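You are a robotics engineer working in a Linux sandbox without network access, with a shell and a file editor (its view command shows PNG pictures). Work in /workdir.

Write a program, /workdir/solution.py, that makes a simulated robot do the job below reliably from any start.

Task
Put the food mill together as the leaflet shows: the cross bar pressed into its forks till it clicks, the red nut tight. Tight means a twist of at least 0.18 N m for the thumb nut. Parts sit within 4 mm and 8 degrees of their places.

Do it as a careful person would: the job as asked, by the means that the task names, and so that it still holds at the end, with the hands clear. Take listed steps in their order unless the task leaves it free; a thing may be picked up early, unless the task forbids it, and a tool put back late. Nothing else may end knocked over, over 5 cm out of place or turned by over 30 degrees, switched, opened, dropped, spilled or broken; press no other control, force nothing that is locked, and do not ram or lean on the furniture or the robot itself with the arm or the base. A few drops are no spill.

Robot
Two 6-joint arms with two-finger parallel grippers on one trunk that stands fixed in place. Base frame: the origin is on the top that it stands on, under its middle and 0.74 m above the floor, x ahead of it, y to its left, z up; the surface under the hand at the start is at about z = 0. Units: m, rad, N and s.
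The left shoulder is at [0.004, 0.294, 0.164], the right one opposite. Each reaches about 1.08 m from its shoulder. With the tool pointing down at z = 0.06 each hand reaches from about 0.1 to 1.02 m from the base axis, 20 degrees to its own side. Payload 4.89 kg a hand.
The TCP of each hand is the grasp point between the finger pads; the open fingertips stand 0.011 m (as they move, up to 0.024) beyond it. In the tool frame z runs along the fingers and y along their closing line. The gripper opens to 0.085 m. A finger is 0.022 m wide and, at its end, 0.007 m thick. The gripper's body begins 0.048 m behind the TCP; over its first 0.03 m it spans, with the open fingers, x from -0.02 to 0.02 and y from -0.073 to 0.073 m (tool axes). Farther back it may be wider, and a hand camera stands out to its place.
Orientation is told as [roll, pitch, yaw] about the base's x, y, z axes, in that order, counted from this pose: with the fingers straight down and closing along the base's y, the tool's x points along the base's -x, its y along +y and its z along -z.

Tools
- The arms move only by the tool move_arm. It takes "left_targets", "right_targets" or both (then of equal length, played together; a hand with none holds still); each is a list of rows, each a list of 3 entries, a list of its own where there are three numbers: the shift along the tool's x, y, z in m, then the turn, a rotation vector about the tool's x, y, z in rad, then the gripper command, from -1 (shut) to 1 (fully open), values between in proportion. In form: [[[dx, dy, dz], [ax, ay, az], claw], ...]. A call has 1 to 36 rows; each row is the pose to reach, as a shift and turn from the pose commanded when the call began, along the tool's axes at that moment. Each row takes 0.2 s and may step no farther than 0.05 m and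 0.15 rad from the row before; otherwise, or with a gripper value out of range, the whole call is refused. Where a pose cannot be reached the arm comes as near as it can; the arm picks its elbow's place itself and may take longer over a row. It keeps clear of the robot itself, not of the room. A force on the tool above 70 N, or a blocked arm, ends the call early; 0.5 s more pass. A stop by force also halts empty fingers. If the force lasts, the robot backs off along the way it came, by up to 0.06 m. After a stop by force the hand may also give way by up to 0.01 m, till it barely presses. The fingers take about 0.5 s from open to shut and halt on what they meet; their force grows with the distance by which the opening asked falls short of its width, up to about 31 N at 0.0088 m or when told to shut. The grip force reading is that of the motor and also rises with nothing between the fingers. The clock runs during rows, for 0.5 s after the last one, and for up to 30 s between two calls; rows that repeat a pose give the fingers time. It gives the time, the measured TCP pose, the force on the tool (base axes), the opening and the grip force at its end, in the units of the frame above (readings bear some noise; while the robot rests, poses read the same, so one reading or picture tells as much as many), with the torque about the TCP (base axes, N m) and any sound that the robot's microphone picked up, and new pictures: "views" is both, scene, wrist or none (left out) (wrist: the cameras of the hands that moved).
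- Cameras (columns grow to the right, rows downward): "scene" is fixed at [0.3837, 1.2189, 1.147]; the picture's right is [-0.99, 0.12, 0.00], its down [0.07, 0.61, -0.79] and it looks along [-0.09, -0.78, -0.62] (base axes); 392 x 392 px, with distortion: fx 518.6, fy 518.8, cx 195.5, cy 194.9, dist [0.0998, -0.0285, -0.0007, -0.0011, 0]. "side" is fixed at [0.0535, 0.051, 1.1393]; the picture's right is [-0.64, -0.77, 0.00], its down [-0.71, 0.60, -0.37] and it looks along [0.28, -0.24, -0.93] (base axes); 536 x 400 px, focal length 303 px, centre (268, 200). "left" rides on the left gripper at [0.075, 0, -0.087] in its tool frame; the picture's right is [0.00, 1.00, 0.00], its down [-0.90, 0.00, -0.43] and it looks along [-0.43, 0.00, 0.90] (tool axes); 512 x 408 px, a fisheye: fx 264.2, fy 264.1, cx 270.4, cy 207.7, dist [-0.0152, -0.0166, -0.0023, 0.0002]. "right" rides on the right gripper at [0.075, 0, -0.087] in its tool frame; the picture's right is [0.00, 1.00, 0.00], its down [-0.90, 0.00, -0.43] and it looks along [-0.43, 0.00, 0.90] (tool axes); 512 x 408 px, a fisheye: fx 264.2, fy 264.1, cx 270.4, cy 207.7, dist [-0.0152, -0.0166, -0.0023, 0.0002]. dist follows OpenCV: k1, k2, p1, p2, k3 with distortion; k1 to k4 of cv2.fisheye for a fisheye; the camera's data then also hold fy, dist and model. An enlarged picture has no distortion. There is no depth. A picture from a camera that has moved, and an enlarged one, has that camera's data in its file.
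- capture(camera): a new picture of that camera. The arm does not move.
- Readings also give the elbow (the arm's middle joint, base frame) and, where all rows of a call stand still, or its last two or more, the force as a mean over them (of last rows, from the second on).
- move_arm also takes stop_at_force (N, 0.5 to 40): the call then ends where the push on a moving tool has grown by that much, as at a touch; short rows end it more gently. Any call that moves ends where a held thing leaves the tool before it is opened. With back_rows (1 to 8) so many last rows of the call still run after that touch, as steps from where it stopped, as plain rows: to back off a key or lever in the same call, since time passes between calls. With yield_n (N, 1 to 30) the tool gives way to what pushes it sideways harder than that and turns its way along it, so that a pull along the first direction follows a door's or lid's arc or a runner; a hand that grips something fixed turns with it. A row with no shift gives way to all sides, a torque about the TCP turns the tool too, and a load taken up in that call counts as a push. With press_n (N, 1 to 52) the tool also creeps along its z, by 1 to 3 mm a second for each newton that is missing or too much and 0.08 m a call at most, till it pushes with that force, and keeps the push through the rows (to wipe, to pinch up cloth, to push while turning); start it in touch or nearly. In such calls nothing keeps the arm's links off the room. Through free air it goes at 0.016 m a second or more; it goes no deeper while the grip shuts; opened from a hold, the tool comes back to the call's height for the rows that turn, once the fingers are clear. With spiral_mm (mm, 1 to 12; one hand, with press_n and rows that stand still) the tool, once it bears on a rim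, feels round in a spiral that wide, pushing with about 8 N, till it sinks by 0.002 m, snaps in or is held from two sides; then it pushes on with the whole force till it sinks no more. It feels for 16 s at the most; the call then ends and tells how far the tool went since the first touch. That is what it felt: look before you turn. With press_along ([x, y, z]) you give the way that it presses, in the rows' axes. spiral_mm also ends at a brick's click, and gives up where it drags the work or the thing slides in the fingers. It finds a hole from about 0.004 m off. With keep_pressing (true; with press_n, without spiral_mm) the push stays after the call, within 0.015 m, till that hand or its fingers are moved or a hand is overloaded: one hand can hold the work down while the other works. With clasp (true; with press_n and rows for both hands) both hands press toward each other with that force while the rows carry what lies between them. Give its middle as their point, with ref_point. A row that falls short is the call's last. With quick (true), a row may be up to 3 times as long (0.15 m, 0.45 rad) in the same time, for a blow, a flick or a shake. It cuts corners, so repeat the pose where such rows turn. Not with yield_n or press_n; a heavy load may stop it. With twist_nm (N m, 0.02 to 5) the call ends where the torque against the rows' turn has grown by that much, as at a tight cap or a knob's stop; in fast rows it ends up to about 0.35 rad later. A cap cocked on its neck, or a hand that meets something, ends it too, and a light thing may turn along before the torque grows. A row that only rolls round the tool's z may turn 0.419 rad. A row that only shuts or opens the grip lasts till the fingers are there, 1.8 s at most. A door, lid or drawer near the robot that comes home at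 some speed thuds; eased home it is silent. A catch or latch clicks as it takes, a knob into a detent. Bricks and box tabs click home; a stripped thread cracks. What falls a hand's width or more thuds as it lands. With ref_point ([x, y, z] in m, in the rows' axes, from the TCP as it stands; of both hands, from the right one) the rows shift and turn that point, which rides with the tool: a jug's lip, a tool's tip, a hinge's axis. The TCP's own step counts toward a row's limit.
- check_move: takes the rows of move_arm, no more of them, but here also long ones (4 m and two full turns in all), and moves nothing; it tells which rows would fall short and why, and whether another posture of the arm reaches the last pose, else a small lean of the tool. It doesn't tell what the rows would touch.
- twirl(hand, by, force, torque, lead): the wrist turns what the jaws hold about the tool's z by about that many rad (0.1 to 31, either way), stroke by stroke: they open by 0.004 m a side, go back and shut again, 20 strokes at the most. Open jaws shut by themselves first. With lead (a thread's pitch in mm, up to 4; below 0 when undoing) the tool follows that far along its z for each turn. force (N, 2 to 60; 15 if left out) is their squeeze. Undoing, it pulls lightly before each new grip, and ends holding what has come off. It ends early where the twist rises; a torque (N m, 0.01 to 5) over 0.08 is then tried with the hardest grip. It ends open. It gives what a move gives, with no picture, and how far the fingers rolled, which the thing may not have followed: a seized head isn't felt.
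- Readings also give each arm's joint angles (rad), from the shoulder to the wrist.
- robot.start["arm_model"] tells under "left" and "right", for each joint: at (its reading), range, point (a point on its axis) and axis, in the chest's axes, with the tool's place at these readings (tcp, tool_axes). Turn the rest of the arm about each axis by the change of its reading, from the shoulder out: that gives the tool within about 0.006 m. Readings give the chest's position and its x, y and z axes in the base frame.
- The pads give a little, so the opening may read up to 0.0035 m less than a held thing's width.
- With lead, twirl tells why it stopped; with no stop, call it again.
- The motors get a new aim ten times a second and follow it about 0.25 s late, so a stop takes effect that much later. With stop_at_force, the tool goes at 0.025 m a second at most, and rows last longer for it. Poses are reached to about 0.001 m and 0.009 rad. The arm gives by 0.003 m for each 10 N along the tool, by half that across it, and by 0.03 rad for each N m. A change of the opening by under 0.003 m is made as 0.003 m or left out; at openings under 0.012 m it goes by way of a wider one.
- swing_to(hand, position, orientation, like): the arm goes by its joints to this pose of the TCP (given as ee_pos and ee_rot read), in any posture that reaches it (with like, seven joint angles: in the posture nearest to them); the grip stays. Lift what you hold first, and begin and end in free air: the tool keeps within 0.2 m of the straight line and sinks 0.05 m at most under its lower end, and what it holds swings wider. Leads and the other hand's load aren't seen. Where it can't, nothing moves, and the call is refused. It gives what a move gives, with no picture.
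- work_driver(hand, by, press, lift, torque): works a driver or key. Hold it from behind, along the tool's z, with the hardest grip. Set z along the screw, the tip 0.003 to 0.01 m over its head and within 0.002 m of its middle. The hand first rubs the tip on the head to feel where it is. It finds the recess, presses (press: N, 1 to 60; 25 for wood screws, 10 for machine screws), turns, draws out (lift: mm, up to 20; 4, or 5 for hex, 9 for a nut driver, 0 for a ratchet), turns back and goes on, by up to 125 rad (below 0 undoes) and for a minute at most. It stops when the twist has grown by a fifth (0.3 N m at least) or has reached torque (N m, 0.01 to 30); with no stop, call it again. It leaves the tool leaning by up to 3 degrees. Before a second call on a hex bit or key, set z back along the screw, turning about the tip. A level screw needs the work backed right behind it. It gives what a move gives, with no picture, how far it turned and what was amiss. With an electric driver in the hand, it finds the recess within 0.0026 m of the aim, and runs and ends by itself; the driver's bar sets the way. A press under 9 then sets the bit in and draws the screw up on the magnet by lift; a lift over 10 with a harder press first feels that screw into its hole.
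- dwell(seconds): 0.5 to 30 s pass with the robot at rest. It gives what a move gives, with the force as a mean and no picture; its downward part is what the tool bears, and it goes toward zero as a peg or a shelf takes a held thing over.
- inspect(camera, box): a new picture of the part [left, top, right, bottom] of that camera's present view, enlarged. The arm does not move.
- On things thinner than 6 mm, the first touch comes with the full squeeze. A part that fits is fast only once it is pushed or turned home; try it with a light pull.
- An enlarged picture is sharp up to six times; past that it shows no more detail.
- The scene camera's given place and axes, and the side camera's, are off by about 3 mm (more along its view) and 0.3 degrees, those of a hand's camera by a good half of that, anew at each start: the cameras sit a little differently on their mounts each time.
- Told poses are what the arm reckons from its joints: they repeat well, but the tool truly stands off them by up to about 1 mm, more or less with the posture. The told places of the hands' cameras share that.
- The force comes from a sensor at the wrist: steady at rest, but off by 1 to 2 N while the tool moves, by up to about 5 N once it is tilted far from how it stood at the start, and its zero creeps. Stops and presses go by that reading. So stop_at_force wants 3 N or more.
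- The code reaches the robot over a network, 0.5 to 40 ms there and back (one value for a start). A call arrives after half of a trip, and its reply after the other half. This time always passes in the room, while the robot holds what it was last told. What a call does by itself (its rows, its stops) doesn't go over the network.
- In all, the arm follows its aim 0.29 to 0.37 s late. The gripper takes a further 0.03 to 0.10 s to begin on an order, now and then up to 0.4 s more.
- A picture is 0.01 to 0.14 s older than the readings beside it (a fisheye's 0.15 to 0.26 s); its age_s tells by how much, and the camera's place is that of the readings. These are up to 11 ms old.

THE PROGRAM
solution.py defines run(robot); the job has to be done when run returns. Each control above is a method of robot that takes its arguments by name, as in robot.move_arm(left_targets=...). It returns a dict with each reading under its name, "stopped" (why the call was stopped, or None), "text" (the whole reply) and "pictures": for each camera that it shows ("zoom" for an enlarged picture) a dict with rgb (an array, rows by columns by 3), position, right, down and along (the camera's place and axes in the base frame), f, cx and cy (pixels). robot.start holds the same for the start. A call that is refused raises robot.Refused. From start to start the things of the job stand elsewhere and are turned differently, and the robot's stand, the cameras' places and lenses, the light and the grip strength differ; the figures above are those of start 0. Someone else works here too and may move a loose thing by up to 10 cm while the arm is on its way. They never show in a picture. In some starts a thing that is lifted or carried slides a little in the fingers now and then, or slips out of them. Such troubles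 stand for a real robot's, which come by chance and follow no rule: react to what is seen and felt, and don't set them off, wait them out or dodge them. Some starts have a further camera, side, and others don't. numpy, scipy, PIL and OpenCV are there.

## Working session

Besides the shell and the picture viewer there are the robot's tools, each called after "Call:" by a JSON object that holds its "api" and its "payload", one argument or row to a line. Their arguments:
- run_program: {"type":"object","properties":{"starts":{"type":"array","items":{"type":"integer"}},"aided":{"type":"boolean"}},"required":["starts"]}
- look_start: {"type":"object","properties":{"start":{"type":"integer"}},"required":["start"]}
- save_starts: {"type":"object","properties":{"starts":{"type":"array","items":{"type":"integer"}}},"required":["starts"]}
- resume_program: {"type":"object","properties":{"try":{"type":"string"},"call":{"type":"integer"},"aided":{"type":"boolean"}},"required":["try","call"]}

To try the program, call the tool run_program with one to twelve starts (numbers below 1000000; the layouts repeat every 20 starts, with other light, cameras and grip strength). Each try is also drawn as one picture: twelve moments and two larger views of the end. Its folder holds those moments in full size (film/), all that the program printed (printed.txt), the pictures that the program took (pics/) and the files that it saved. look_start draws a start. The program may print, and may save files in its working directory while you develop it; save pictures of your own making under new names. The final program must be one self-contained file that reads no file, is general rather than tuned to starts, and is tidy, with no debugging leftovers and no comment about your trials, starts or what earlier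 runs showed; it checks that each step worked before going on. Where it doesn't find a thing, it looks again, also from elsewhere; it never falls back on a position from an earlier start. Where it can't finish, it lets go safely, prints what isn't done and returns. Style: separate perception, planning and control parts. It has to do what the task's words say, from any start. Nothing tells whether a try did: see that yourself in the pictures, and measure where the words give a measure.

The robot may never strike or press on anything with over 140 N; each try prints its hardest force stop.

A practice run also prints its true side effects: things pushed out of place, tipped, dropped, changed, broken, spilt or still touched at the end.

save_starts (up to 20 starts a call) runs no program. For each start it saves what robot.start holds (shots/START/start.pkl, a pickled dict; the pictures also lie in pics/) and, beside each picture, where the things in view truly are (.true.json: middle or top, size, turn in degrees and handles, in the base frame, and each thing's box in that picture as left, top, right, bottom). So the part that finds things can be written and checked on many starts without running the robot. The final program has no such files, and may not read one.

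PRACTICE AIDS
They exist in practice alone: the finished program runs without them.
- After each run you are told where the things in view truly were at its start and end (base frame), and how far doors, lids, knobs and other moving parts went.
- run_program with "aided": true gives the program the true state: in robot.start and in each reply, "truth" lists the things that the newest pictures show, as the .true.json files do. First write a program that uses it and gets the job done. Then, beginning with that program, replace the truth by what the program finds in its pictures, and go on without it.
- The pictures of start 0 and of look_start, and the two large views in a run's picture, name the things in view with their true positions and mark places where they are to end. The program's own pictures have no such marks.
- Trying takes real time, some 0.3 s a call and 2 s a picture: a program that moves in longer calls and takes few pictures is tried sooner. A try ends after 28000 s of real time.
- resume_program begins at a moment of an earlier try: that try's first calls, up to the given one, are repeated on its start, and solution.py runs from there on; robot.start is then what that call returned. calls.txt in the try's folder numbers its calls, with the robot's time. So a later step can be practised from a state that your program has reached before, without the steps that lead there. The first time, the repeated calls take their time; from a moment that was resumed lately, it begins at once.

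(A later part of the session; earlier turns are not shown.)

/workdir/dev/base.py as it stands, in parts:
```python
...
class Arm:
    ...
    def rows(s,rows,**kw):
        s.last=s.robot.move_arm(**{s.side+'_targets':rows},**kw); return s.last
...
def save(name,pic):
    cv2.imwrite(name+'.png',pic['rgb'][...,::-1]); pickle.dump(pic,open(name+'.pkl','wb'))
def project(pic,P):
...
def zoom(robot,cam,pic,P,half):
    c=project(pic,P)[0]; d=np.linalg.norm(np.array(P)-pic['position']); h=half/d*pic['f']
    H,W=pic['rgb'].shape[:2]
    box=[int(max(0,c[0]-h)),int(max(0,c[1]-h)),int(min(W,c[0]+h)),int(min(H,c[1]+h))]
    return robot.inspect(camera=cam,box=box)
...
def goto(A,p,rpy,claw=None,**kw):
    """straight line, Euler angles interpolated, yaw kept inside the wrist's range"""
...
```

View /workdir/pics/m.png

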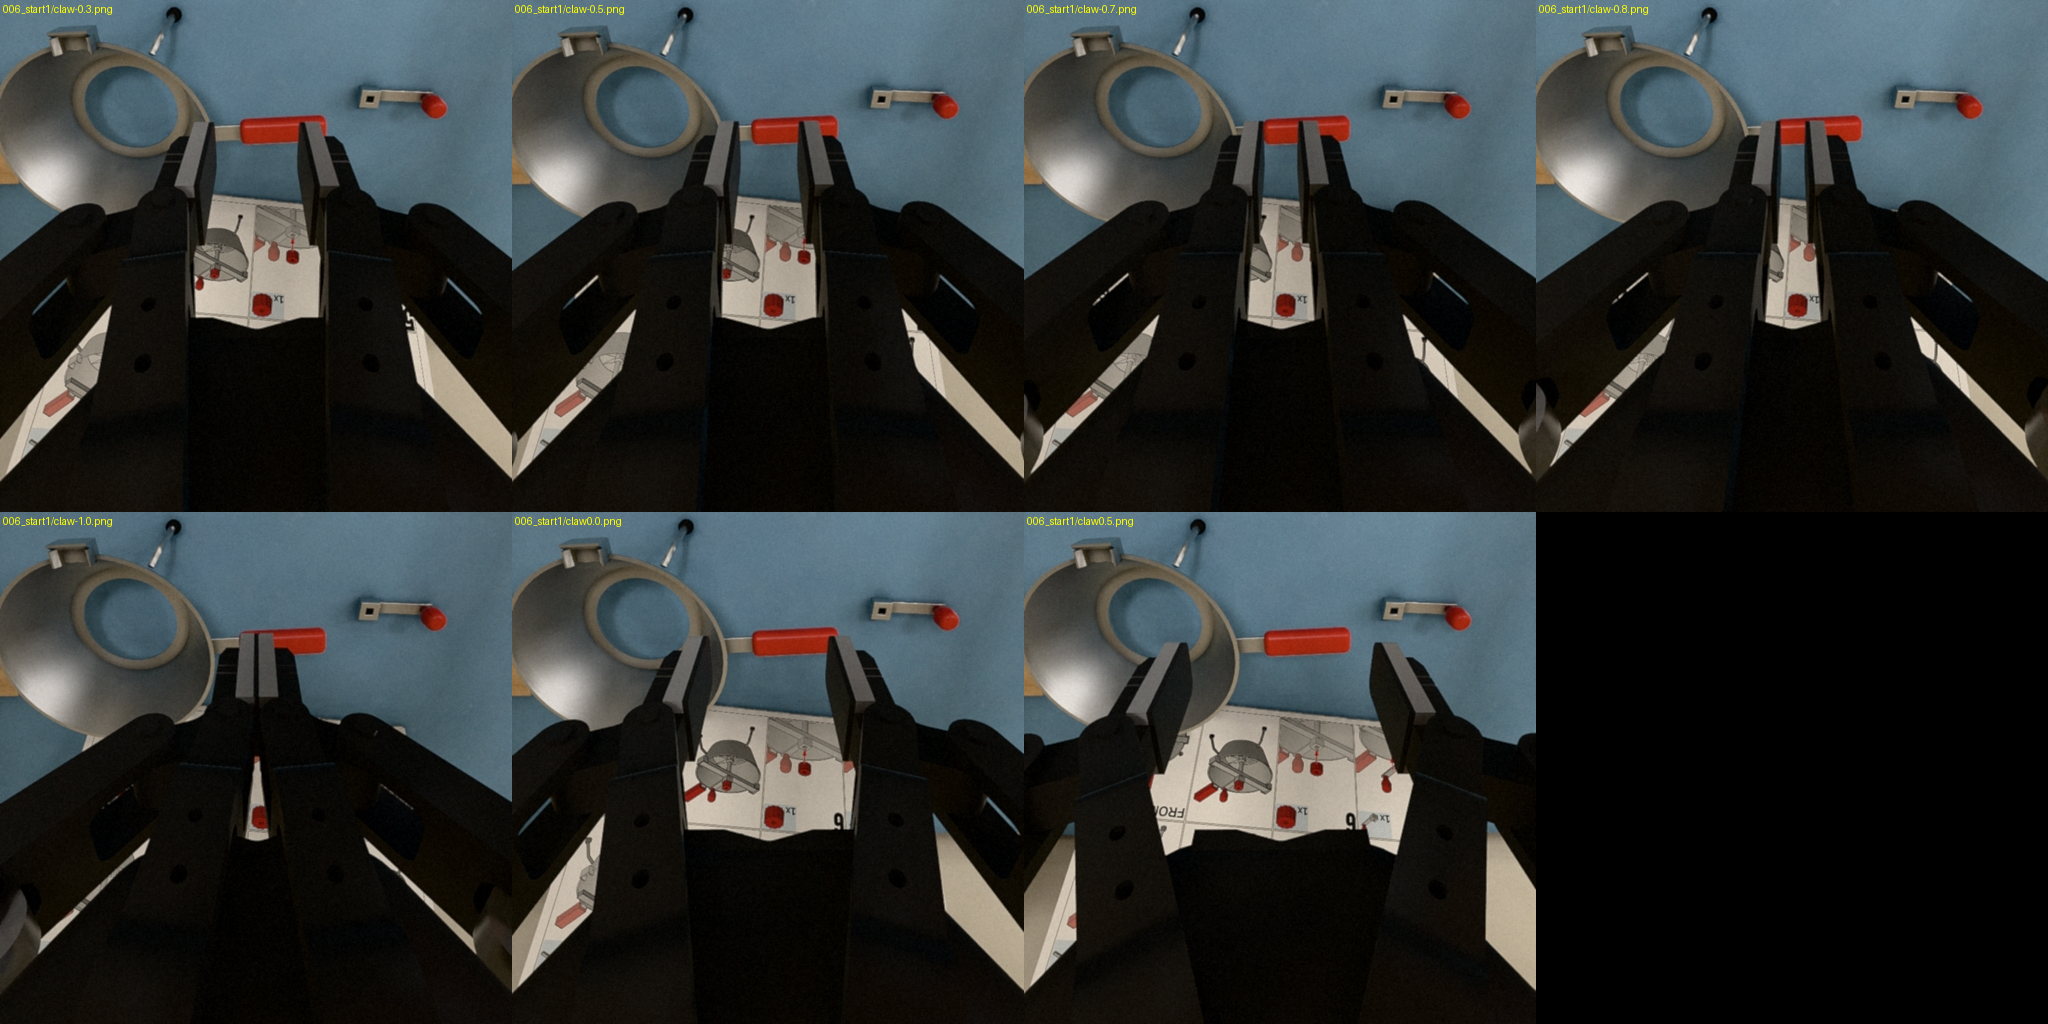

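```bash
cd /workdir; cat > dev/meas.py <<'EOF'
import sys; sys.path.insert(0,'/workdir/dev')
from base import *
from scipy.optimize import least_squares
np.set_printoptions(precision=4,suppress=True,linewidth=200)
def load(f): return pickle.load(open(f,'rb'))
def adj(pic,m):
    """m: camera-frame shift (3) and turn (3)"""
    C=np.stack([pic['right'],pic['down'],pic['along']],1); U,_,V=np.linalg.svd(C); C=U@V
    q=dict(pic); q['position']=pic['position']+C@m[:3]; C=C@Rot.from_rotvec(m[3:]).as_matrix()
    q['right'],q['down'],q['along']=C.T; return q
def feat(pic,s=1.0):
    im=np.sqrt(pic['rgb'].astype(np.float32)/255); return cv2.GaussianBlur(im,(0,0),s)
def find(pic,P,T,w):
    uv=project(pic,P); t=project(pic,P+1e-4*T)-uv; t/=np.linalg.norm(t,axis=1,keepdims=True)+1e-12; n=np.stack([-t[:,1],t[:,0]],1)
    s=np.arange(-w-1,w+1.01,0.5); F=pic.setdefault('F',feat(pic)); acc=0
    for k in (-2,-1,0,1,2):
        g=(uv[:,None]+s[None,:,None]*n[:,None]+k*t[:,None]).astype(np.float32)
        acc=acc+cv2.remap(F,g[...,0],g[...,1],cv2.INTER_LINEAR,borderMode=cv2.BORDER_REPLICATE)/5
    d=np.linalg.norm(acc[:,2:]-acc[:,:-2],axis=2); s=s[1:-1]
    i=np.clip((d*np.exp(-0.5*(s/w)**2)).argmax(1),1,len(s)-2); r=np.arange(len(P))
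    a,b,c=d[r,i-1],d[r,i],d[r,i+1]; off=s[i]+0.5*np.clip(0.5*(a-c)/np.minimum(a-2*b+c,-1e-9),-1,1)
    H,W=F.shape[:2]
    ok=(b>0.012)&(b>=a)&(b>=c)&(uv[:,0]>3)&(uv[:,0]<W-4)&(uv[:,1]>3)&(uv[:,1]<H-4)
    return uv+off[:,None]*n,n,ok
def circle(c,r,n=90):
    a=np.linspace(0,2*np.pi,n,endpoint=False)+0.01; return np.array(c)+r*np.stack([np.cos(a),np.sin(a),0*a],1),np.stack([-np.sin(a),np.cos(a),0*a],1)
def seg(a,b,n=8):
    a,b=np.array(a,float),np.array(b,float); s=(np.arange(n)+1)/(n+1); return a+s[:,None]*(b-a),np.tile((b-a)/np.linalg.norm(b-a),(n,1))
def cat(*e): return np.vstack([x[0] for x in e]),np.vstack([x[1] for x in e])
def place(e,p,yaw):
    R=Rot.from_euler('z',yaw).as_matrix(); return e[0]@R.T+p,e[1]@R.T
def fit(x0,build,ws=(12,8,5,3,2,2),prior=None,verbose=True):
    """build(x)-> list of (pic,P,T)"""
    x=np.array(x0,float)
    for w in ws:
        obs=[find(*b,w) for b in build(x)]
        def res(y):
            r=[(((project(b[0],b[1])-o[0])*o[1]).sum(1))[o[2]] for b,o in zip(build(y),obs)]
            if prior is not None: r.append(prior(y))
            return np.concatenate(r)
        s=least_squares(res,x,loss='cauchy',f_scale=max(0.5,w/4),x_scale=1e-3,diff_step=None); x=s.x
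    if verbose:
        print('mad px',[round(float(np.median(np.abs((((project(b[0],b[1])-o[0])*o[1]).sum(1))[o[2]]))),2) for b,o in zip(build(x),obs)])
    return x
def show(bs,out='/workdir/pics/m.png',n=4,k=1):
    ims=[]
    for pic,P,T in bs:
        im=cv2.resize(pic['rgb'],None,fx=k,fy=k,interpolation=cv2.INTER_CUBIC)
        for u in (project(pic,P)+0.5)*k-0.5:
            if np.abs(u).max()<5000: cv2.circle(im,(int(round(u[0]*16)),int(round(u[1]*16))),14,(255,0,255),-1,cv2.LINE_AA,4)
        ims.append(cv2.copyMakeBorder(im,0,512*k-im.shape[0],0,0,0))
    while len(ims)%n: ims.append(ims[0]*0)
    cv2.imwrite(out,np.vstack([np.hstack(ims[i:i+n]) for i in range(0,len(ims),n)])[...,::-1])
def ray(pic,uv):
    uv=np.atleast_2d(uv); d=((uv[:,0]-pic['cx'])/pic['f'])[:,None]*pic['right']+((uv[:,1]-pic['cy'])/pic['f'])[:,None]*pic['down']+pic['along']; return d
def onplane(pic,uv,z):
    d=ray(pic,uv); return pic['position']+d*((z-pic['position'][2])/d[:,2])[:,None]
def tri(obs):
    A=0;b=0
    for pic,uv in obs:
        d=ray(pic,uv)[0]; d/=np.linalg.norm(d); M=np.eye(3)-np.outer(d,d); A=A+M; b=b+M@pic['position']
    return np.linalg.solve(A,b)
EOF
cat > dev/t2.py <<'EOF'
from meas import *
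D='/workdir/runs/005_start1/'
for side in ('left','right'):
    z0=[load(D+f'{side}{k}_z0.pkl') for k in range(6)]; z1=[load(D+f'{side}{k}_z1.pkl') for k in (4,5)]+[load(D+f'{side}{k}.pkl') for k in range(4)]
    for p in z0+z1: p['F']=feat(p)
    # bootstrap: per-view ledge circle
    for p in z0:
        x=fit([0.3995,0.114,0.05],lambda x:[(p,*cat(circle([x[0],x[1],x[2]],0.05),circle([x[0],x[1],x[2]],0.0628)))],ws=(20,12,8,4,2),verbose=False); print(x)
    def build(x):
        m=x[:6]; c=x[6:8]; out=[]
        for p in z0: out.append((adj(p,m),*cat(circle([*c,x[8]],x[9]),circle([*c,x[8]],x[10]))))
        for p in z1: out.append((adj(p,m),*cat(circle([*c,x[11]],x[12]),circle([*c,x[11]],x[13]))))
        return out
    x=fit([0]*6+[0.3995,0.114,0.05,0.05,0.0628,0.112,0.0945,0.098],build,ws=(10,6,4,3,2,2),prior=lambda y:np.r_[y[:3]/0.002,y[3:6]/0.003]*3)
    print(side,x[:6]*1e3,x[6:]*1e3)
    show(build(x))
EOF
cd dev; python3 t2.py
```

```text
[0.3981 0.1158 0.0399]
[0.399  0.1169 0.0398]
[0.4003 0.1162 0.0399]
[0.3994 0.1146 0.0401]
[0.3991 0.1137 0.0405]
[0.3988 0.1184 0.0401]
mad px [0.13, 0.11, 0.22, 0.41, 0.22, 0.48, 0.13, 0.11, 0.14, 0.38, 0.15, 0.39]
left [ 0.2715  2.3228 -1.9939 -0.1913 -0.4049 -0.215 ] [399.2175 115.915   43.1243  50.0364  62.5954 114.6223  94.6962  94.692 ]
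[0.3989 0.1178 0.0418]
[0.3972 0.1161 0.0421]
[0.3993 0.1144 0.0419]
[0.4009 0.1165 0.0415]
[0.4011 0.1176 0.0413]
[0.3973 0.1153 0.0422]
mad px [0.13, 0.59, 0.16, 0.15, 0.15, 0.46, 0.15, 0.32, 0.21, 0.15, 0.13, 0.21]
right [-0.5444  1.4781 -1.5063  0.1326 -4.2009 -3.3213] [399.2378 116.1849  44.881   49.8851  62.3619 115.9598  94.6554  94.6559]
```

View /workdir/pics/m.png

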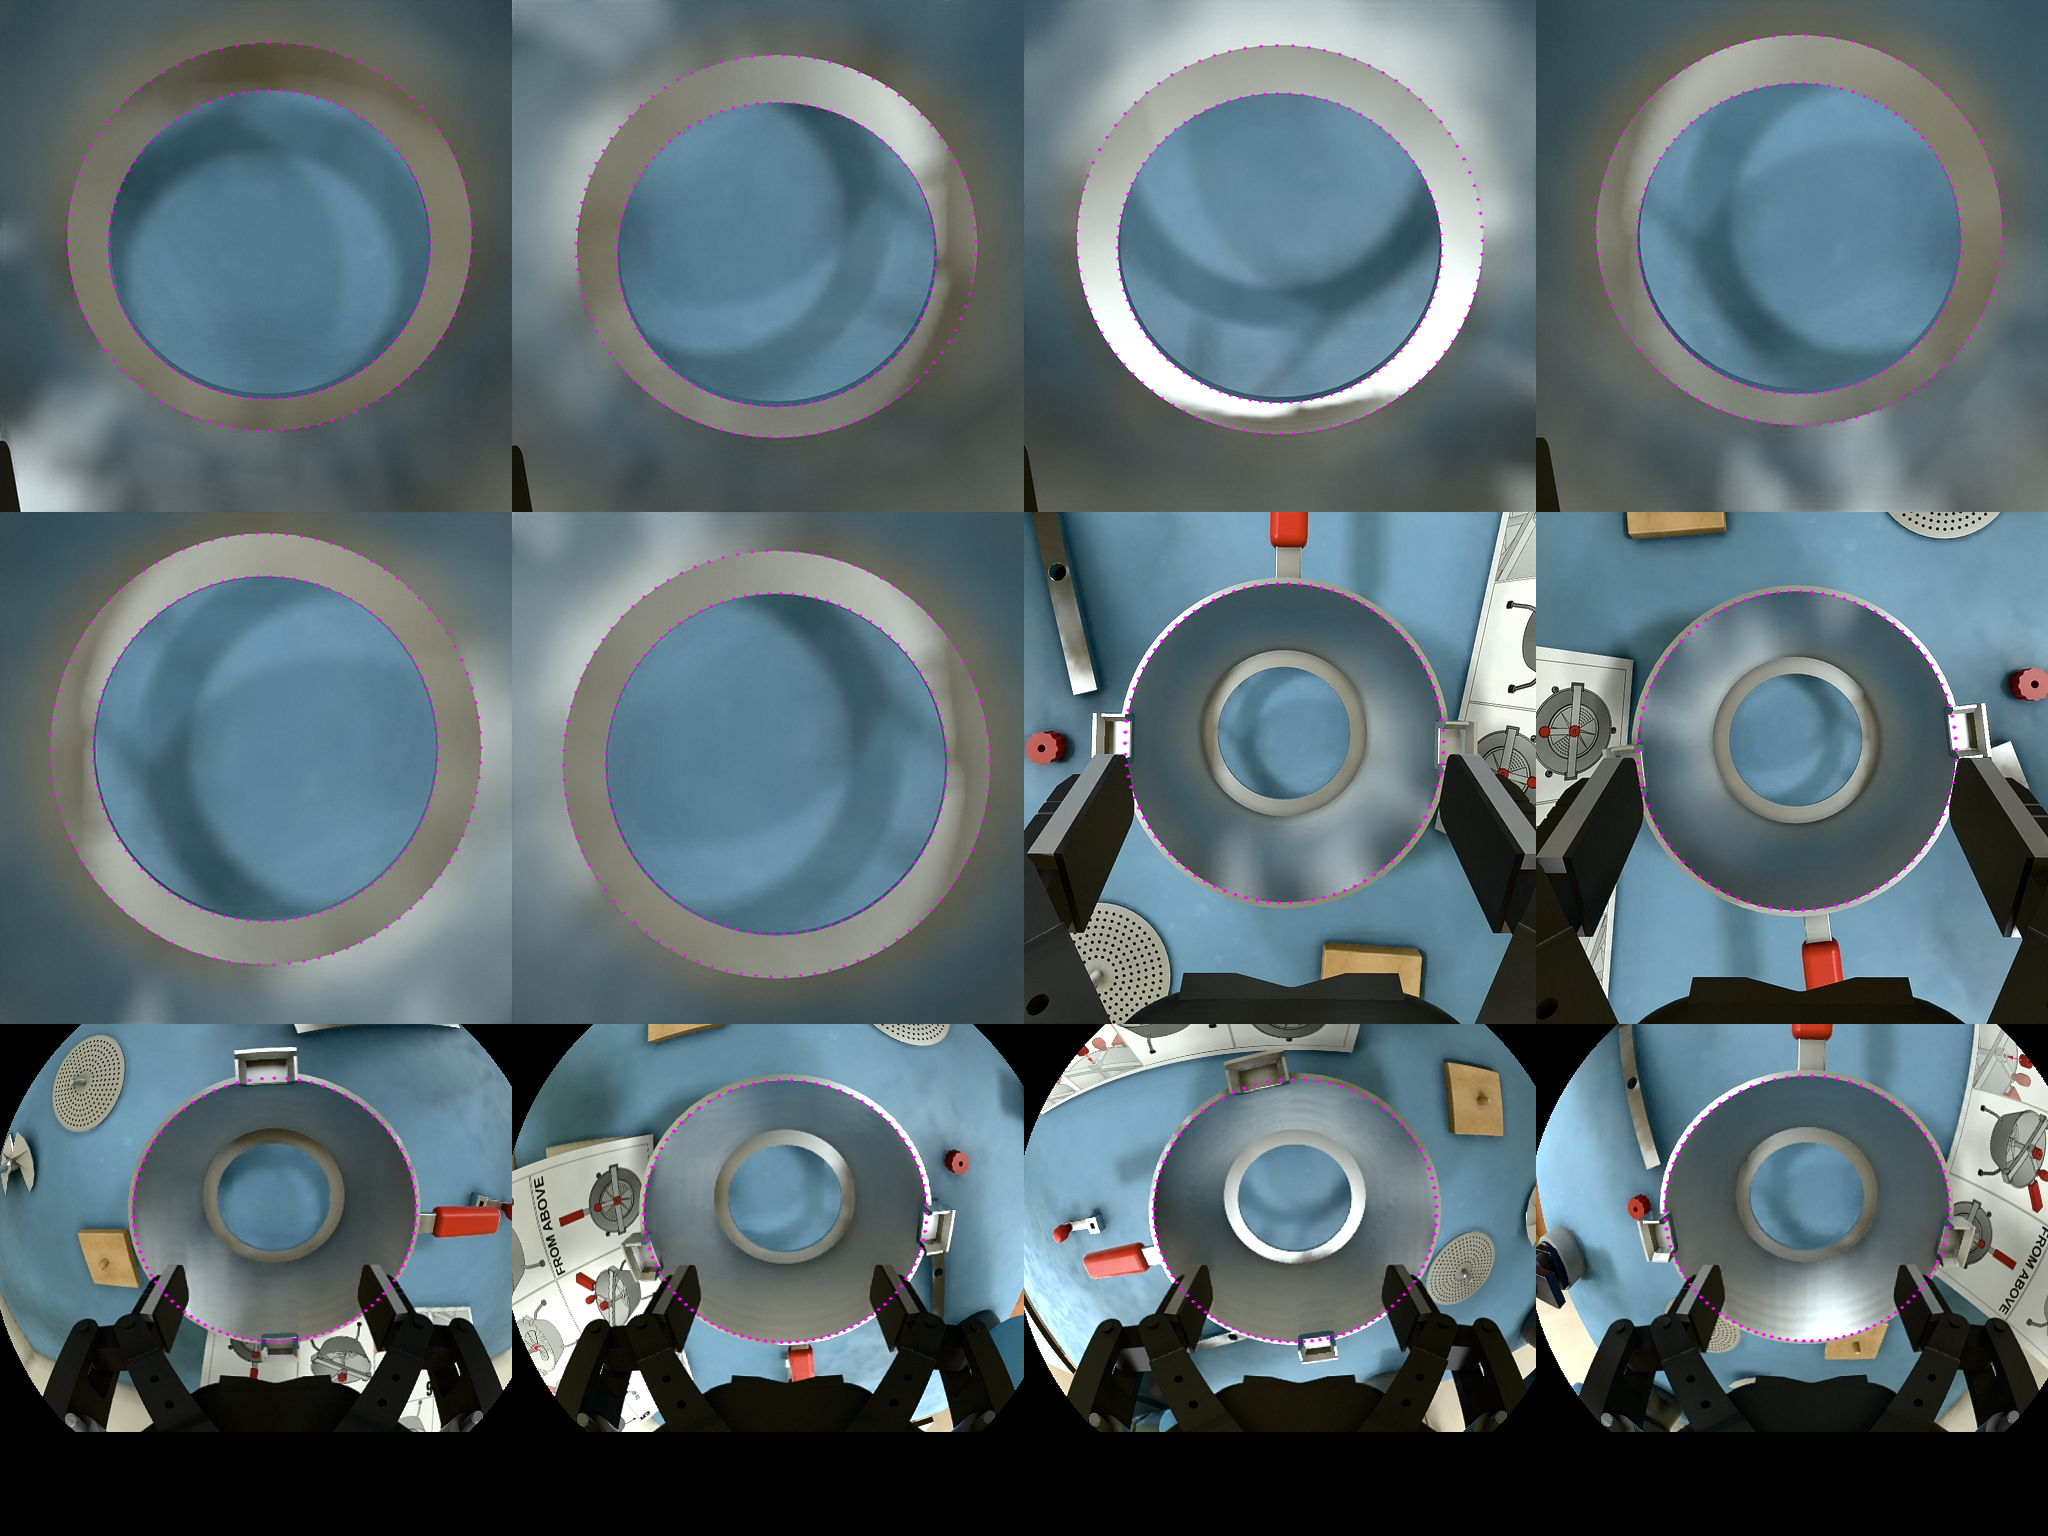

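```bash
cd /workdir/dev; cat > t3.py <<'EOF'
from meas import *
D='/workdir/runs/004_start0/'; D3='/workdir/runs/003_start0/'
def grid(fs,out,k=2):
    ims=[]
    for f in fs:
        im=cv2.resize(load(f)['rgb'],None,fx=k,fy=k,interpolation=cv2.INTER_CUBIC); ims.append(im)
    n=2
    while len(ims)%n: ims.append(ims[0]*0)
    cv2.imwrite(out,np.vstack([np.hstack(ims[i:i+n]) for i in range(0,len(ims),n)])[...,::-1])
m=np.zeros(6)
z=[load(D+'bowlT_z3.pkl'),load(D+'bowlT_z0.pkl')]
x=fit([0.362,-0.067,0.044],lambda x:[(z[0],*cat(circle(x,0.05),circle(x,0.0625)))],ws=(30,12,8,4,2)); print(x)
x=fit([x[0],x[1],x[2]+0.0713,0.0947,0.098],lambda y:[(z[1],*cat(circle(y[:3],0.0947),circle(y[:3],y[4])))],ws=(3,2,2)); print(x)
c=x[:3]
# clicked points (512 px)
f=load(D+'forkT_z0.pkl'); s=load(D+'forkS2_z0.pkl'); t=load(D+'bowlT_z1.pkl')
R=Rot.from_euler('z',3.3,degrees=True).as_matrix()
pts={'endwall outer a':[(f,(152,64)),(s,(156,184)),(t,(170,117))],'endwall outer b':[(f,(134,379)),(s,(152,371)),(t,(157,353))],
'endwall top inner a':[(f,(173,65)),(s,(173,185)),(t,(185,118))],
'cheek outer a':[(f,(341,75)),(s,(325,191)),(t,(312,124))],'cheek top inner a':[(f,(340,92)),(s,(325,201)),(t,(311,136))],'cheek outer b':[(f,(323,390)),(s,(307,378)),(t,(299,360))],
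'cheek inner b':[(f,(324,373)),(s,(308,369)),(t,(299,348))],'cheek start b':[(f,(187,363)),(s,(196,364)),(t,(197,342))],'cheek bevel foot b':[(f,(324,339)),(s,(309,319))]}
for k,o in pts.items(): print(k,1e3*(R@(tri(o)-[c[0],c[1],0])))
EOF
python3 t3.py; python3 - <<'EOF'
import cv2,numpy as np
D='/workdir/runs/004_start0/'
ims=[cv2.resize(cv2.imread(f),None,fx=1.9,fy=1.9,interpolation=cv2.INTER_CUBIC) for f in (D+'padS2_z1.png',D+'padS_z1.png',D+'padT_z1.png','/workdir/runs/003_start0/crankS_z0.png')]
cv2.imwrite('/workdir/pics/m.png',np.vstack([np.hstack(ims[:2]),np.hstack(ims[2:])]))
EOF
```

```text
mad px [0.1]
[ 0.3611 -0.0658  0.0434]
mad px [0.08]
[ 0.3611 -0.0658  0.1143  0.0947  0.0985]
endwall outer a [-108.7831   14.2995  127.4719]
endwall outer b [-108.684   -15.771   127.3829]
endwall top inner a [-106.8748   14.2991  127.5017]
cheek outer a [-90.7721  14.391  127.5377]
cheek top inner a [-90.7421  12.8342 127.495 ]
cheek outer b [-90.5643 -15.6409 127.6756]
cheek inner b [-90.5912 -14.0594 127.6978]
cheek start b [-103.6419  -14.0015  127.5838]
cheek bevel foot b [-90.5289 -11.0422 122.4553]
```

View /workdir/pics/m.png

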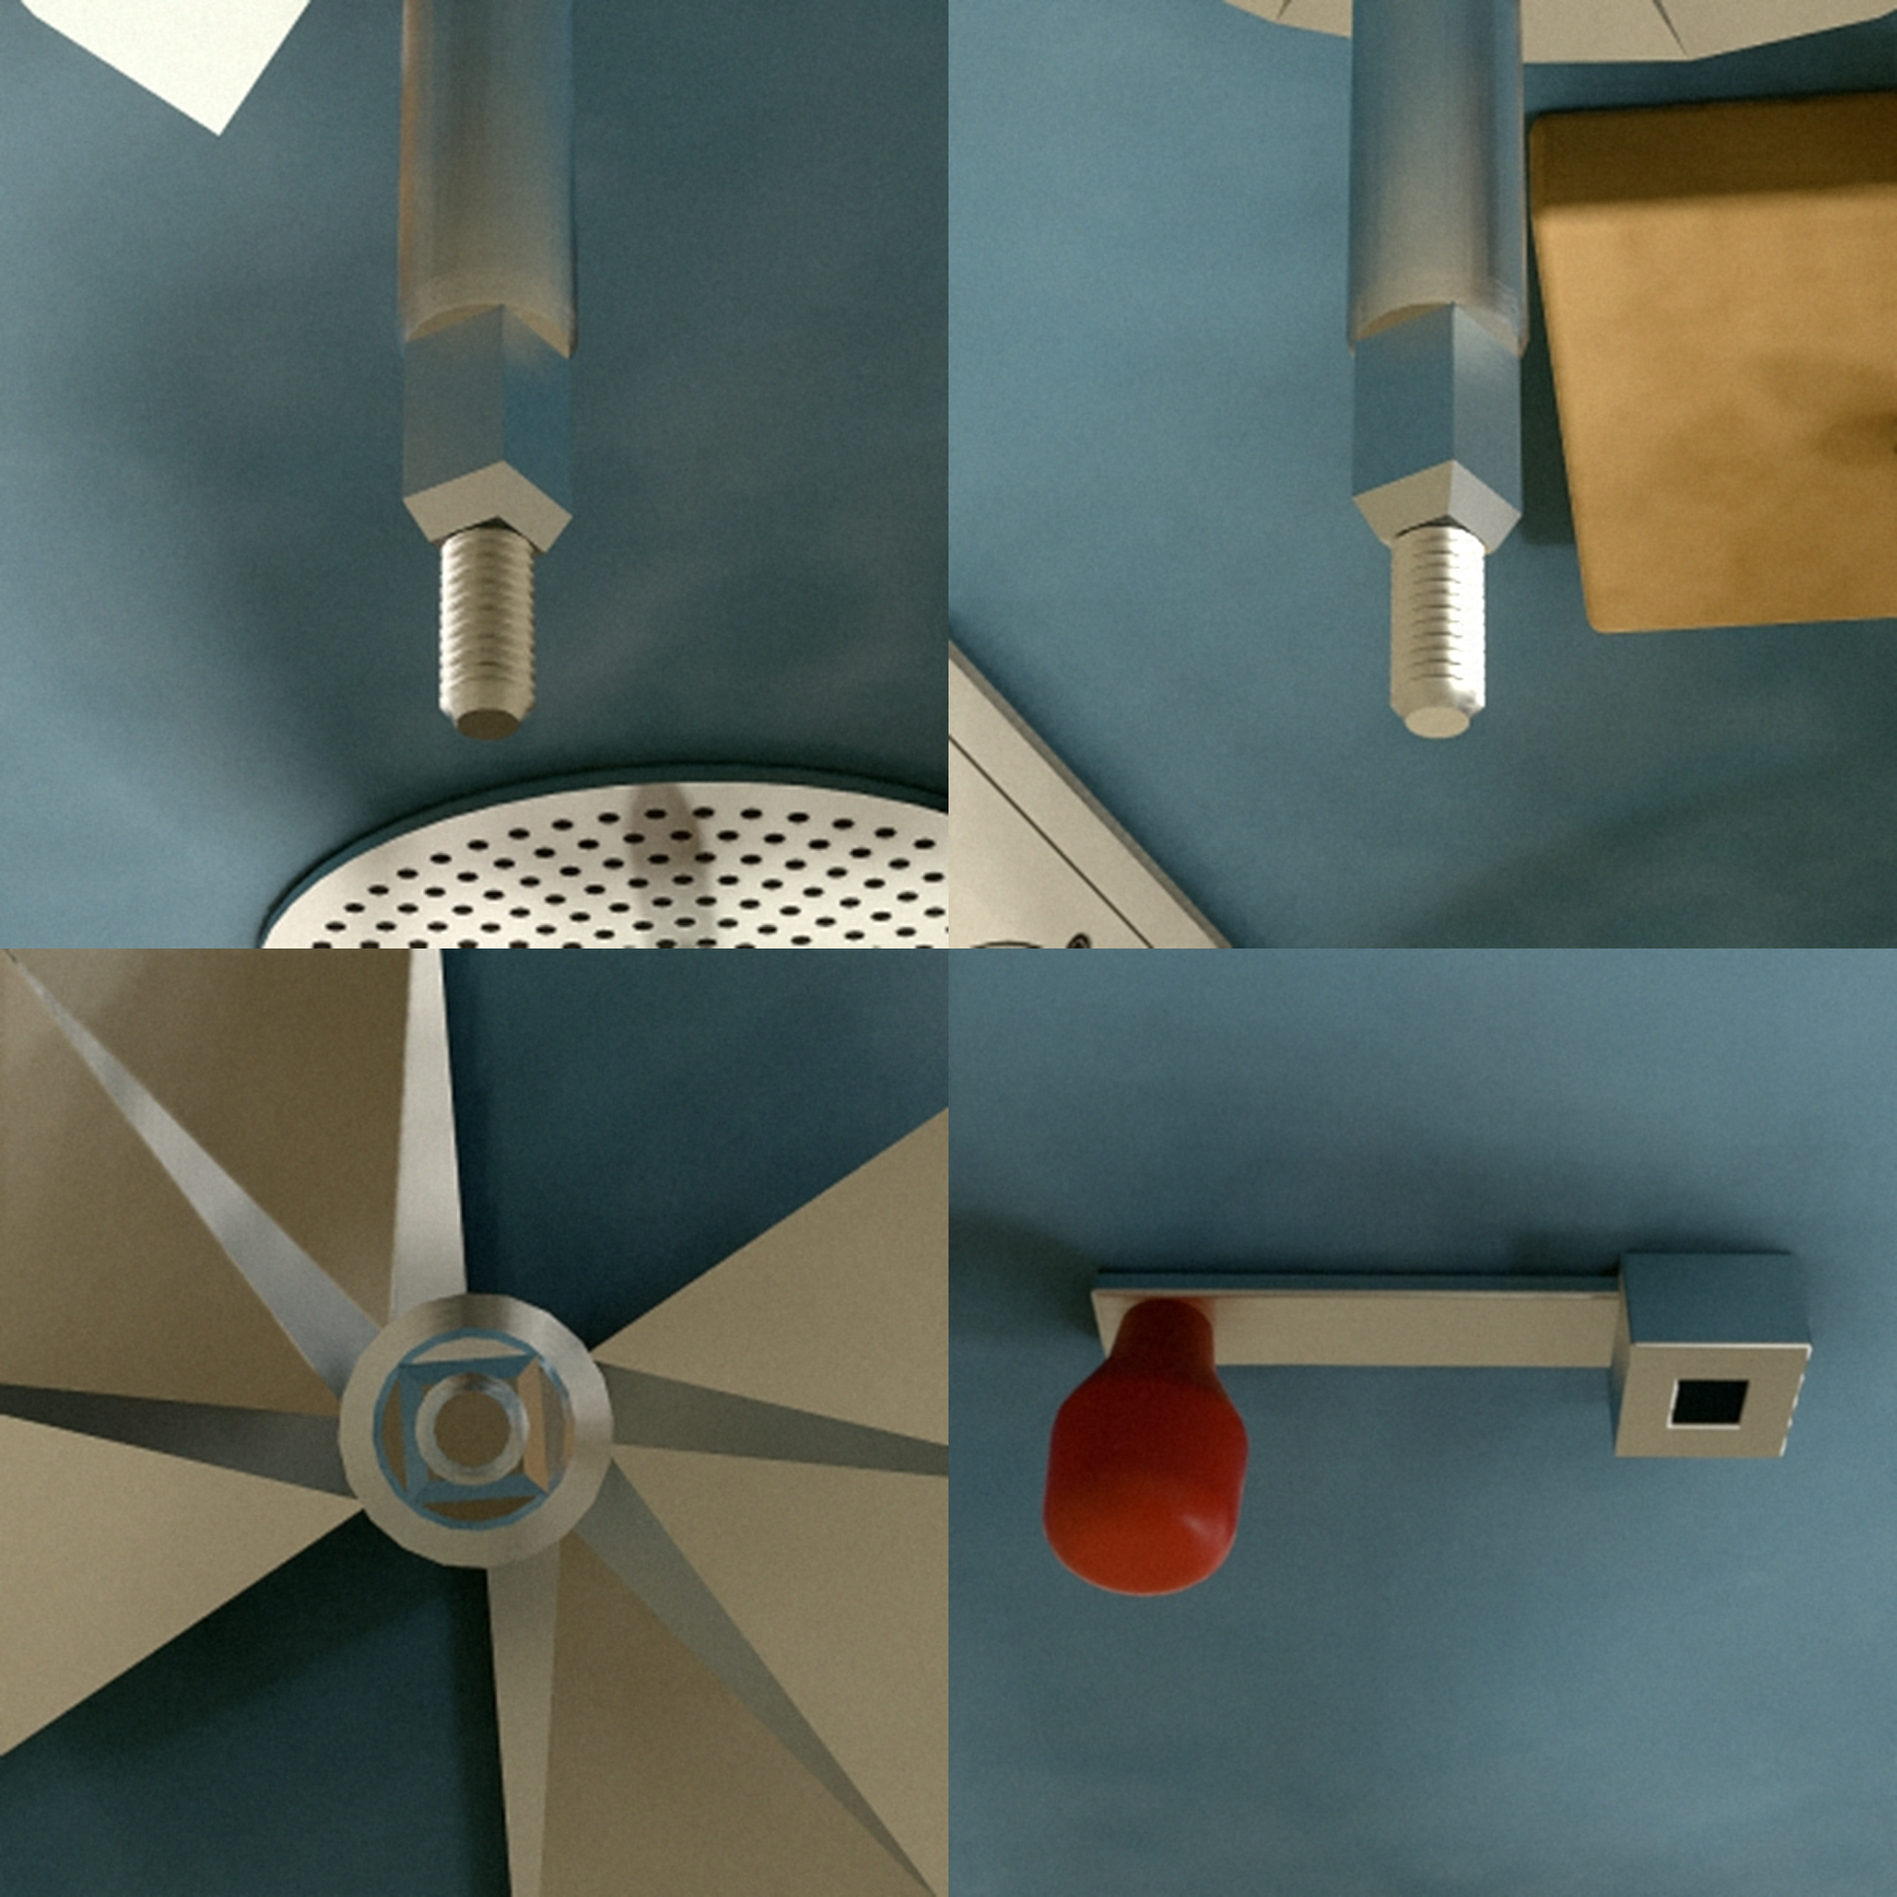

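```bash
cd /workdir/dev; cat > t4.py <<'EOF'
from meas import *
D='/workdir/runs/004_start0/'; D3='/workdir/runs/003_start0/'
a,b,t=[load(D+f+'.pkl') for f in ('padS2_z1','padS_z1','padT_z1')]
k=1/1.8867
tip=tri([(a,np.array((497,737))*k),(b,np.array((497,736))*k),(t,np.array((481,491))*k)]); print('tip',tip)
V=[load(D+f+'.pkl') for f in ('padT_z0','padS_z0','padS2_z0','padS2_z2','padS_z2','padT_z1')]
def blades(r,z0,z1,zi0,zi1,ri=0.0105):
    out=[]
    for s in (0,np.pi):
        an=s+np.radians(np.arange(7)*20); v=np.stack([r*np.cos(an),r*np.sin(an),np.linspace(z0,z1,7)],1)
        for i in range(6): out.append(seg(v[i],v[i+1],5))
        out.append(seg([ri*np.cos(an[0]),ri*np.sin(an[0]),zi0],v[0],14)); out.append(seg([ri*np.cos(an[6]),ri*np.sin(an[6]),zi1],v[6],14))
    return cat(*out)
s=512/483
for u in [(1196,538),(1041,845),(1381,614),(1225,920)]:
    p=onplane(V[0],(np.array(u)-[966,483])*s,0.01)[0]-tip; print(np.degrees(np.arctan2(p[1],p[0])),np.hypot(*p[:2]))
best=None
for z0,z1 in ((0.002,0.02),(0.02,0.002)):
  for y0 in (4,64):
    build=lambda x:[(adj(p,x[9:15]),*place(blades(*x[4:9]),x[:3]*[1,1,0],x[3])) for p in V]
    x=fit([tip[0],tip[1],0,np.radians(y0),0.056,z0,z1,z0,z1]+[0]*6,build,ws=(25,20,12,8,5,3,2),prior=lambda y:np.r_[y[9:12]/0.002,y[12:]/0.003,y[2]*1e3]*2)
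    print(y0,x*1e3,np.degrees(x[3]))
    if z0<z1 and y0==4: show(build(x),n=3)
EOF
python3 t4.py
```

```text
tip [ 0.3588 -0.3763  0.1139]
-175.92008269568706 0.05502726624412769
-54.96036540621609 0.0595709967362924
123.47270125300184 0.059634915779217416
4.722875505798198 0.056064542926262825
mad px [0.36, 0.47, 0.31, 0.38, 0.32, 0.39]
4 [ 358.7617 -376.4915    0.       74.5932   56.6367    2.1982   23.6258    3.8476   24.6046    4.0734   -1.8621    0.0194   -4.3048  -14.6994    4.3537] 4.273875329854564
mad px [0.13, 0.45, 0.11, 0.08, 0.24, 0.11]
64 [ 352.535  -375.0775    0.     1121.1661   58.1865   12.5479   -7.5982  -26.261    10.8257    0.1911   -5.4845    0.0135    0.1022    3.3199    0.0473] 64.23808717387396
mad px [0.33, 0.39, 0.45, 0.45, 0.39, 0.38]
4 [ 358.7161 -376.363    -0.       78.5797   56.6225    1.4837   23.4678   16.4157   -2.0719   -0.0748   -0.5255    0.1126    0.1236   -0.2386   -0.0579] 4.502286123556569
mad px [0.12, 0.34, 0.27, 0.09, 0.15, 0.17]
64 [ 352.0498 -377.2043    0.     1085.8853   58.1001   14.5531   -5.6907    4.8965   -5.8052   -0.2626  -11.8841    0.0069  -15.3333   -2.1892   35.5912] 62.21664550246969
```

View /workdir/pics/m.png

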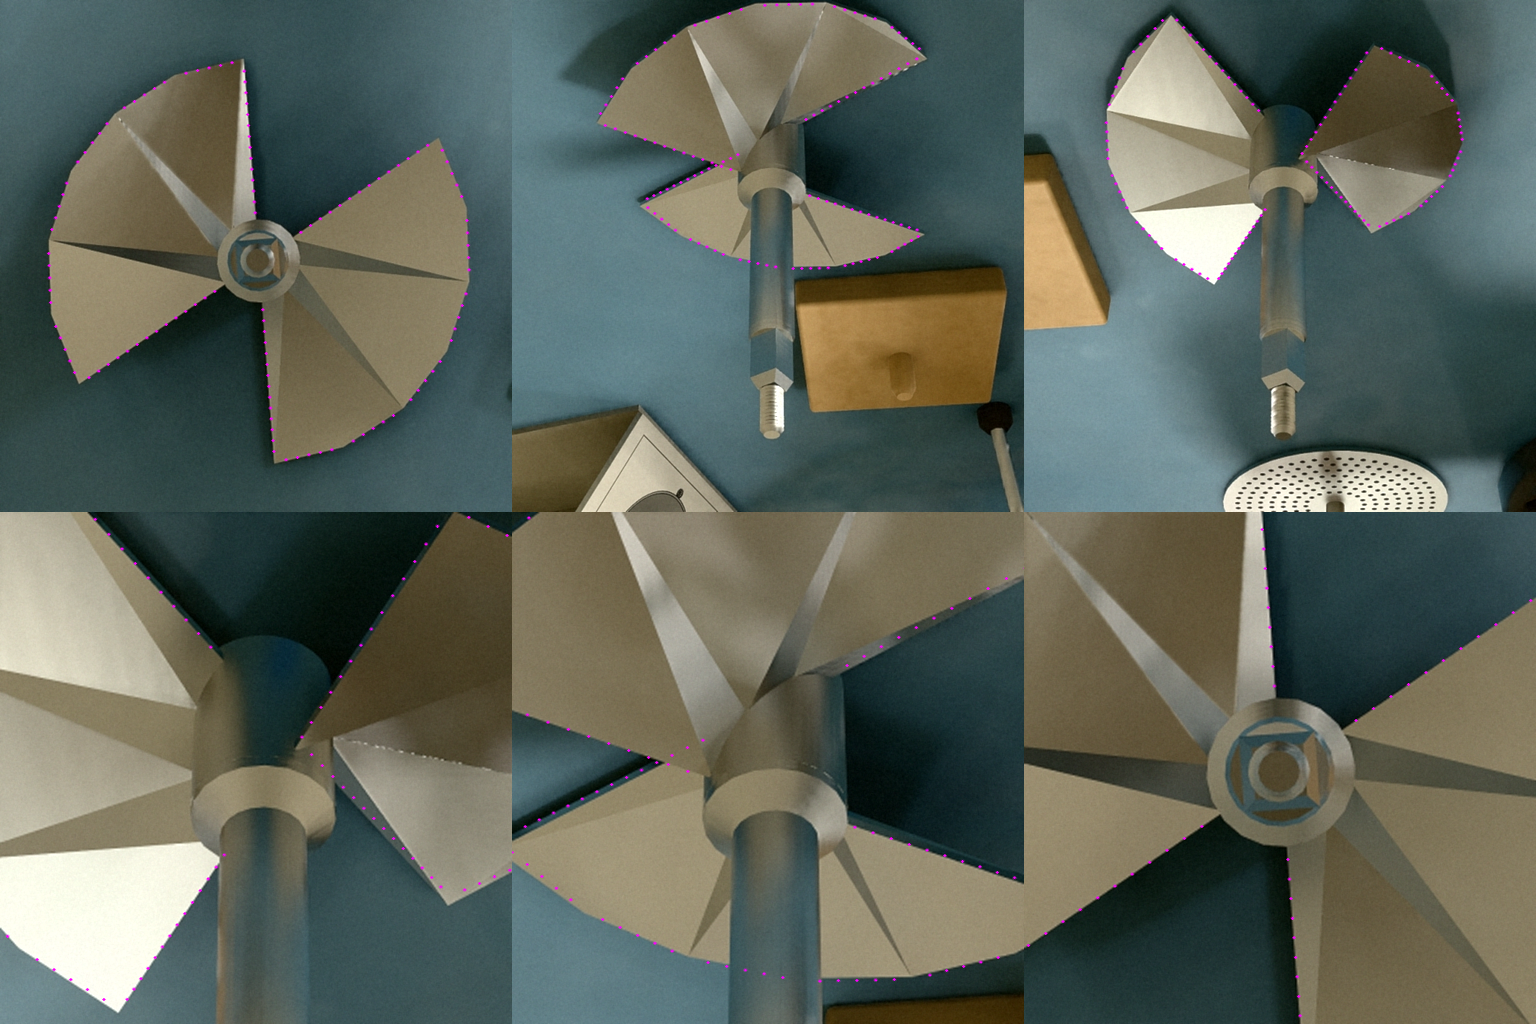

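```bash
cd /workdir; cat >> dev/base.py <<'EOF'
def short(A):
    r=A.last; s=A.side
    extra=[l for l in r['text'].split('\n') if not l.startswith(('left_','right_','chest','time','left joints','right joints'))]
    return 't%.1f p=%s rot=%s F=%s T=%s open=%s gf=%s stop=%s %s'%(r['time'],r[s+'_ee_pos'],r[s+'_ee_rot'],r[s+'_ft_force'],r[s+'_ft_torque'],r[s+'_opening'],r[s+'_gripper_force'],r['stopped'],extra)
def grip(A,w,n=3):
    A.claw=float(np.clip(w/0.0425-1,-1,1)); return A.rows([[[0,0,0],[0,0,0],A.claw]]*n)
def push(A,dz,n,**kw):
    return A.rows([[[0,0,dz*(i+1)/n],[0,0,0],A.claw] for i in range(n)],**kw)
def shot(A,name,zs=(),wide=True):
    robot=A.robot
    r=robot.capture(camera=A.side); pic=r['pictures'][A.side]
    pic['tcp']=A.p; pic['R']=A.R; pic['truth']=r.get('truth'); save(name,pic)
    for i,(Q,h) in enumerate(zs):
        try:
            z=zoom(robot,A.side,pic,Q,h)['pictures']['zoom']; z['tcp']=A.p; z['R']=A.R; z['opening']=A.last[A.side+'_opening']; save(name+'_z%d'%i,z)
        except robot.Refused as x: print(x)
    return pic
def tr(A,name):
    for t in A.last.get('truth',[]):
        if t['name']==name: return t['centre'],t['yaw'],t['tilt'],t['foot_top_z']
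EOF
cat dev/base.py > solution.py; cat >> solution.py <<'EOF'
def run(robot):
    np.set_printoptions(precision=4,suppress=True,linewidth=200)
    L=Arm(robot,'left'); R=Arm(robot,'right'); rad=np.radians
    c=np.array([0.3992,0.116])
    goto(L,[0.38,0.47,0.36],[0,0,0])
    # disc
    d=[0.258,-0.101]
    goto(R,[*d,0.2],[0,0,0]); goto(R,[*d,0.09],[0,0,0],claw=-0.2); shot(R,'disc_pre',[([*d,0.01],0.07),([*d,0.02],0.02)])
    goto(R,[*d,0.029],[0,0,0]); grip(R,0); print('disc',short(R))
    goto(R,[*d,0.19],[0,0,0]); shot(R,'disc_held',[([*d,0.165],0.06)]); print(short(R),tr(R,'sieve disc'))
    goto(R,[*c,0.19],[0,0,0]); goto(R,[*c,0.085],[0,0,0]); print(short(R)); push(R,0.02,10,stop_at_force=4); print(short(R),tr(R,'sieve disc'))
    grip(R,0.03); goto(R,[*c,0.16],[0,0,0]); shot(R,'disc_in',[([*c,0.05],0.07),([*c,0.065],0.02)]); print(tr(R,'sieve disc'))
    # paddle
    d=[0.331,-0.266]
    goto(R,[*c,0.25],[0,0,0]); goto(R,[*d,0.25],[0,0,rad(23)]); goto(R,[*d,0.16],[0,0,rad(23)],claw=-0.1); shot(R,'pad_pre',[([*d,0.02],0.065),([*d,0.1],0.02)])
    goto(R,[*d,0.08],[0,0,rad(23)]); grip(R,0); print('paddle',short(R))
    goto(R,[*d,0.24],[0,0,rad(23)]); shot(R,'pad_held',[([*d,0.18],0.065)]); print(short(R),tr(R,'paddle'))
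    goto(R,[*c,0.24],[0,0,rad(3)]); goto(R,[*c,0.165],[0,0,rad(3)]); shot(R,'pad_over',[([*c,0.07],0.07)]);  push(R,0.05,25,stop_at_force=4); print(short(R),tr(R,'paddle'))
    grip(R,0.04); goto(R,[*c,0.21],[0,0,rad(3)]); shot(R,'pad_in',[([*c,0.06],0.07),([*c,0.15],0.02)]); print(tr(R,'paddle'))
    goto(R,[*c,0.3],[0,0,0]); goto(R,[0.38,-0.4,0.36],[0,0,0])
    # bar
    d=[0.202,0.234]; y=rad(-73)
    goto(L,[*d,0.3],[0,0,y]); goto(L,[*d,0.12],[0,0,y],claw=0); shot(L,'bar_pre',[([*d,0.01],0.11),([*d,0.01],0.02)])
    goto(L,[*d,0.026],[0,0,y]); grip(L,0); print('bar',short(L))
    goto(L,[*d,0.22],[0,0,y]); shot(L,'bar_held',[([*d,0.2],0.02)]); print(short(L),tr(L,'cross bar'))
    goto(L,[*c,0.22],[0,0,rad(3)]); goto(L,[*c,0.195],[0,0,rad(3)]); shot(L,'bar_over')
    push(L,0.06,30,stop_at_force=5); print(short(L),tr(L,'cross bar')); shot(L,'bar_on')
    for f in (10,20,30,40):
        push(L,0,8,press_n=f); print(f,short(L),tr(L,'cross bar'))
        if 'click' in L.last['text']: break
    grip(L,0.04); goto(L,[*c,0.22],[0,0,rad(3)]); shot(L,'bar_in',[([*c,0.12],0.11),([*c,0.14],0.025)]); print(tr(L,'cross bar'),tr(L,'paddle'),tr(L,'food mill bowl'))
EOF
```

```text
(no output)
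```

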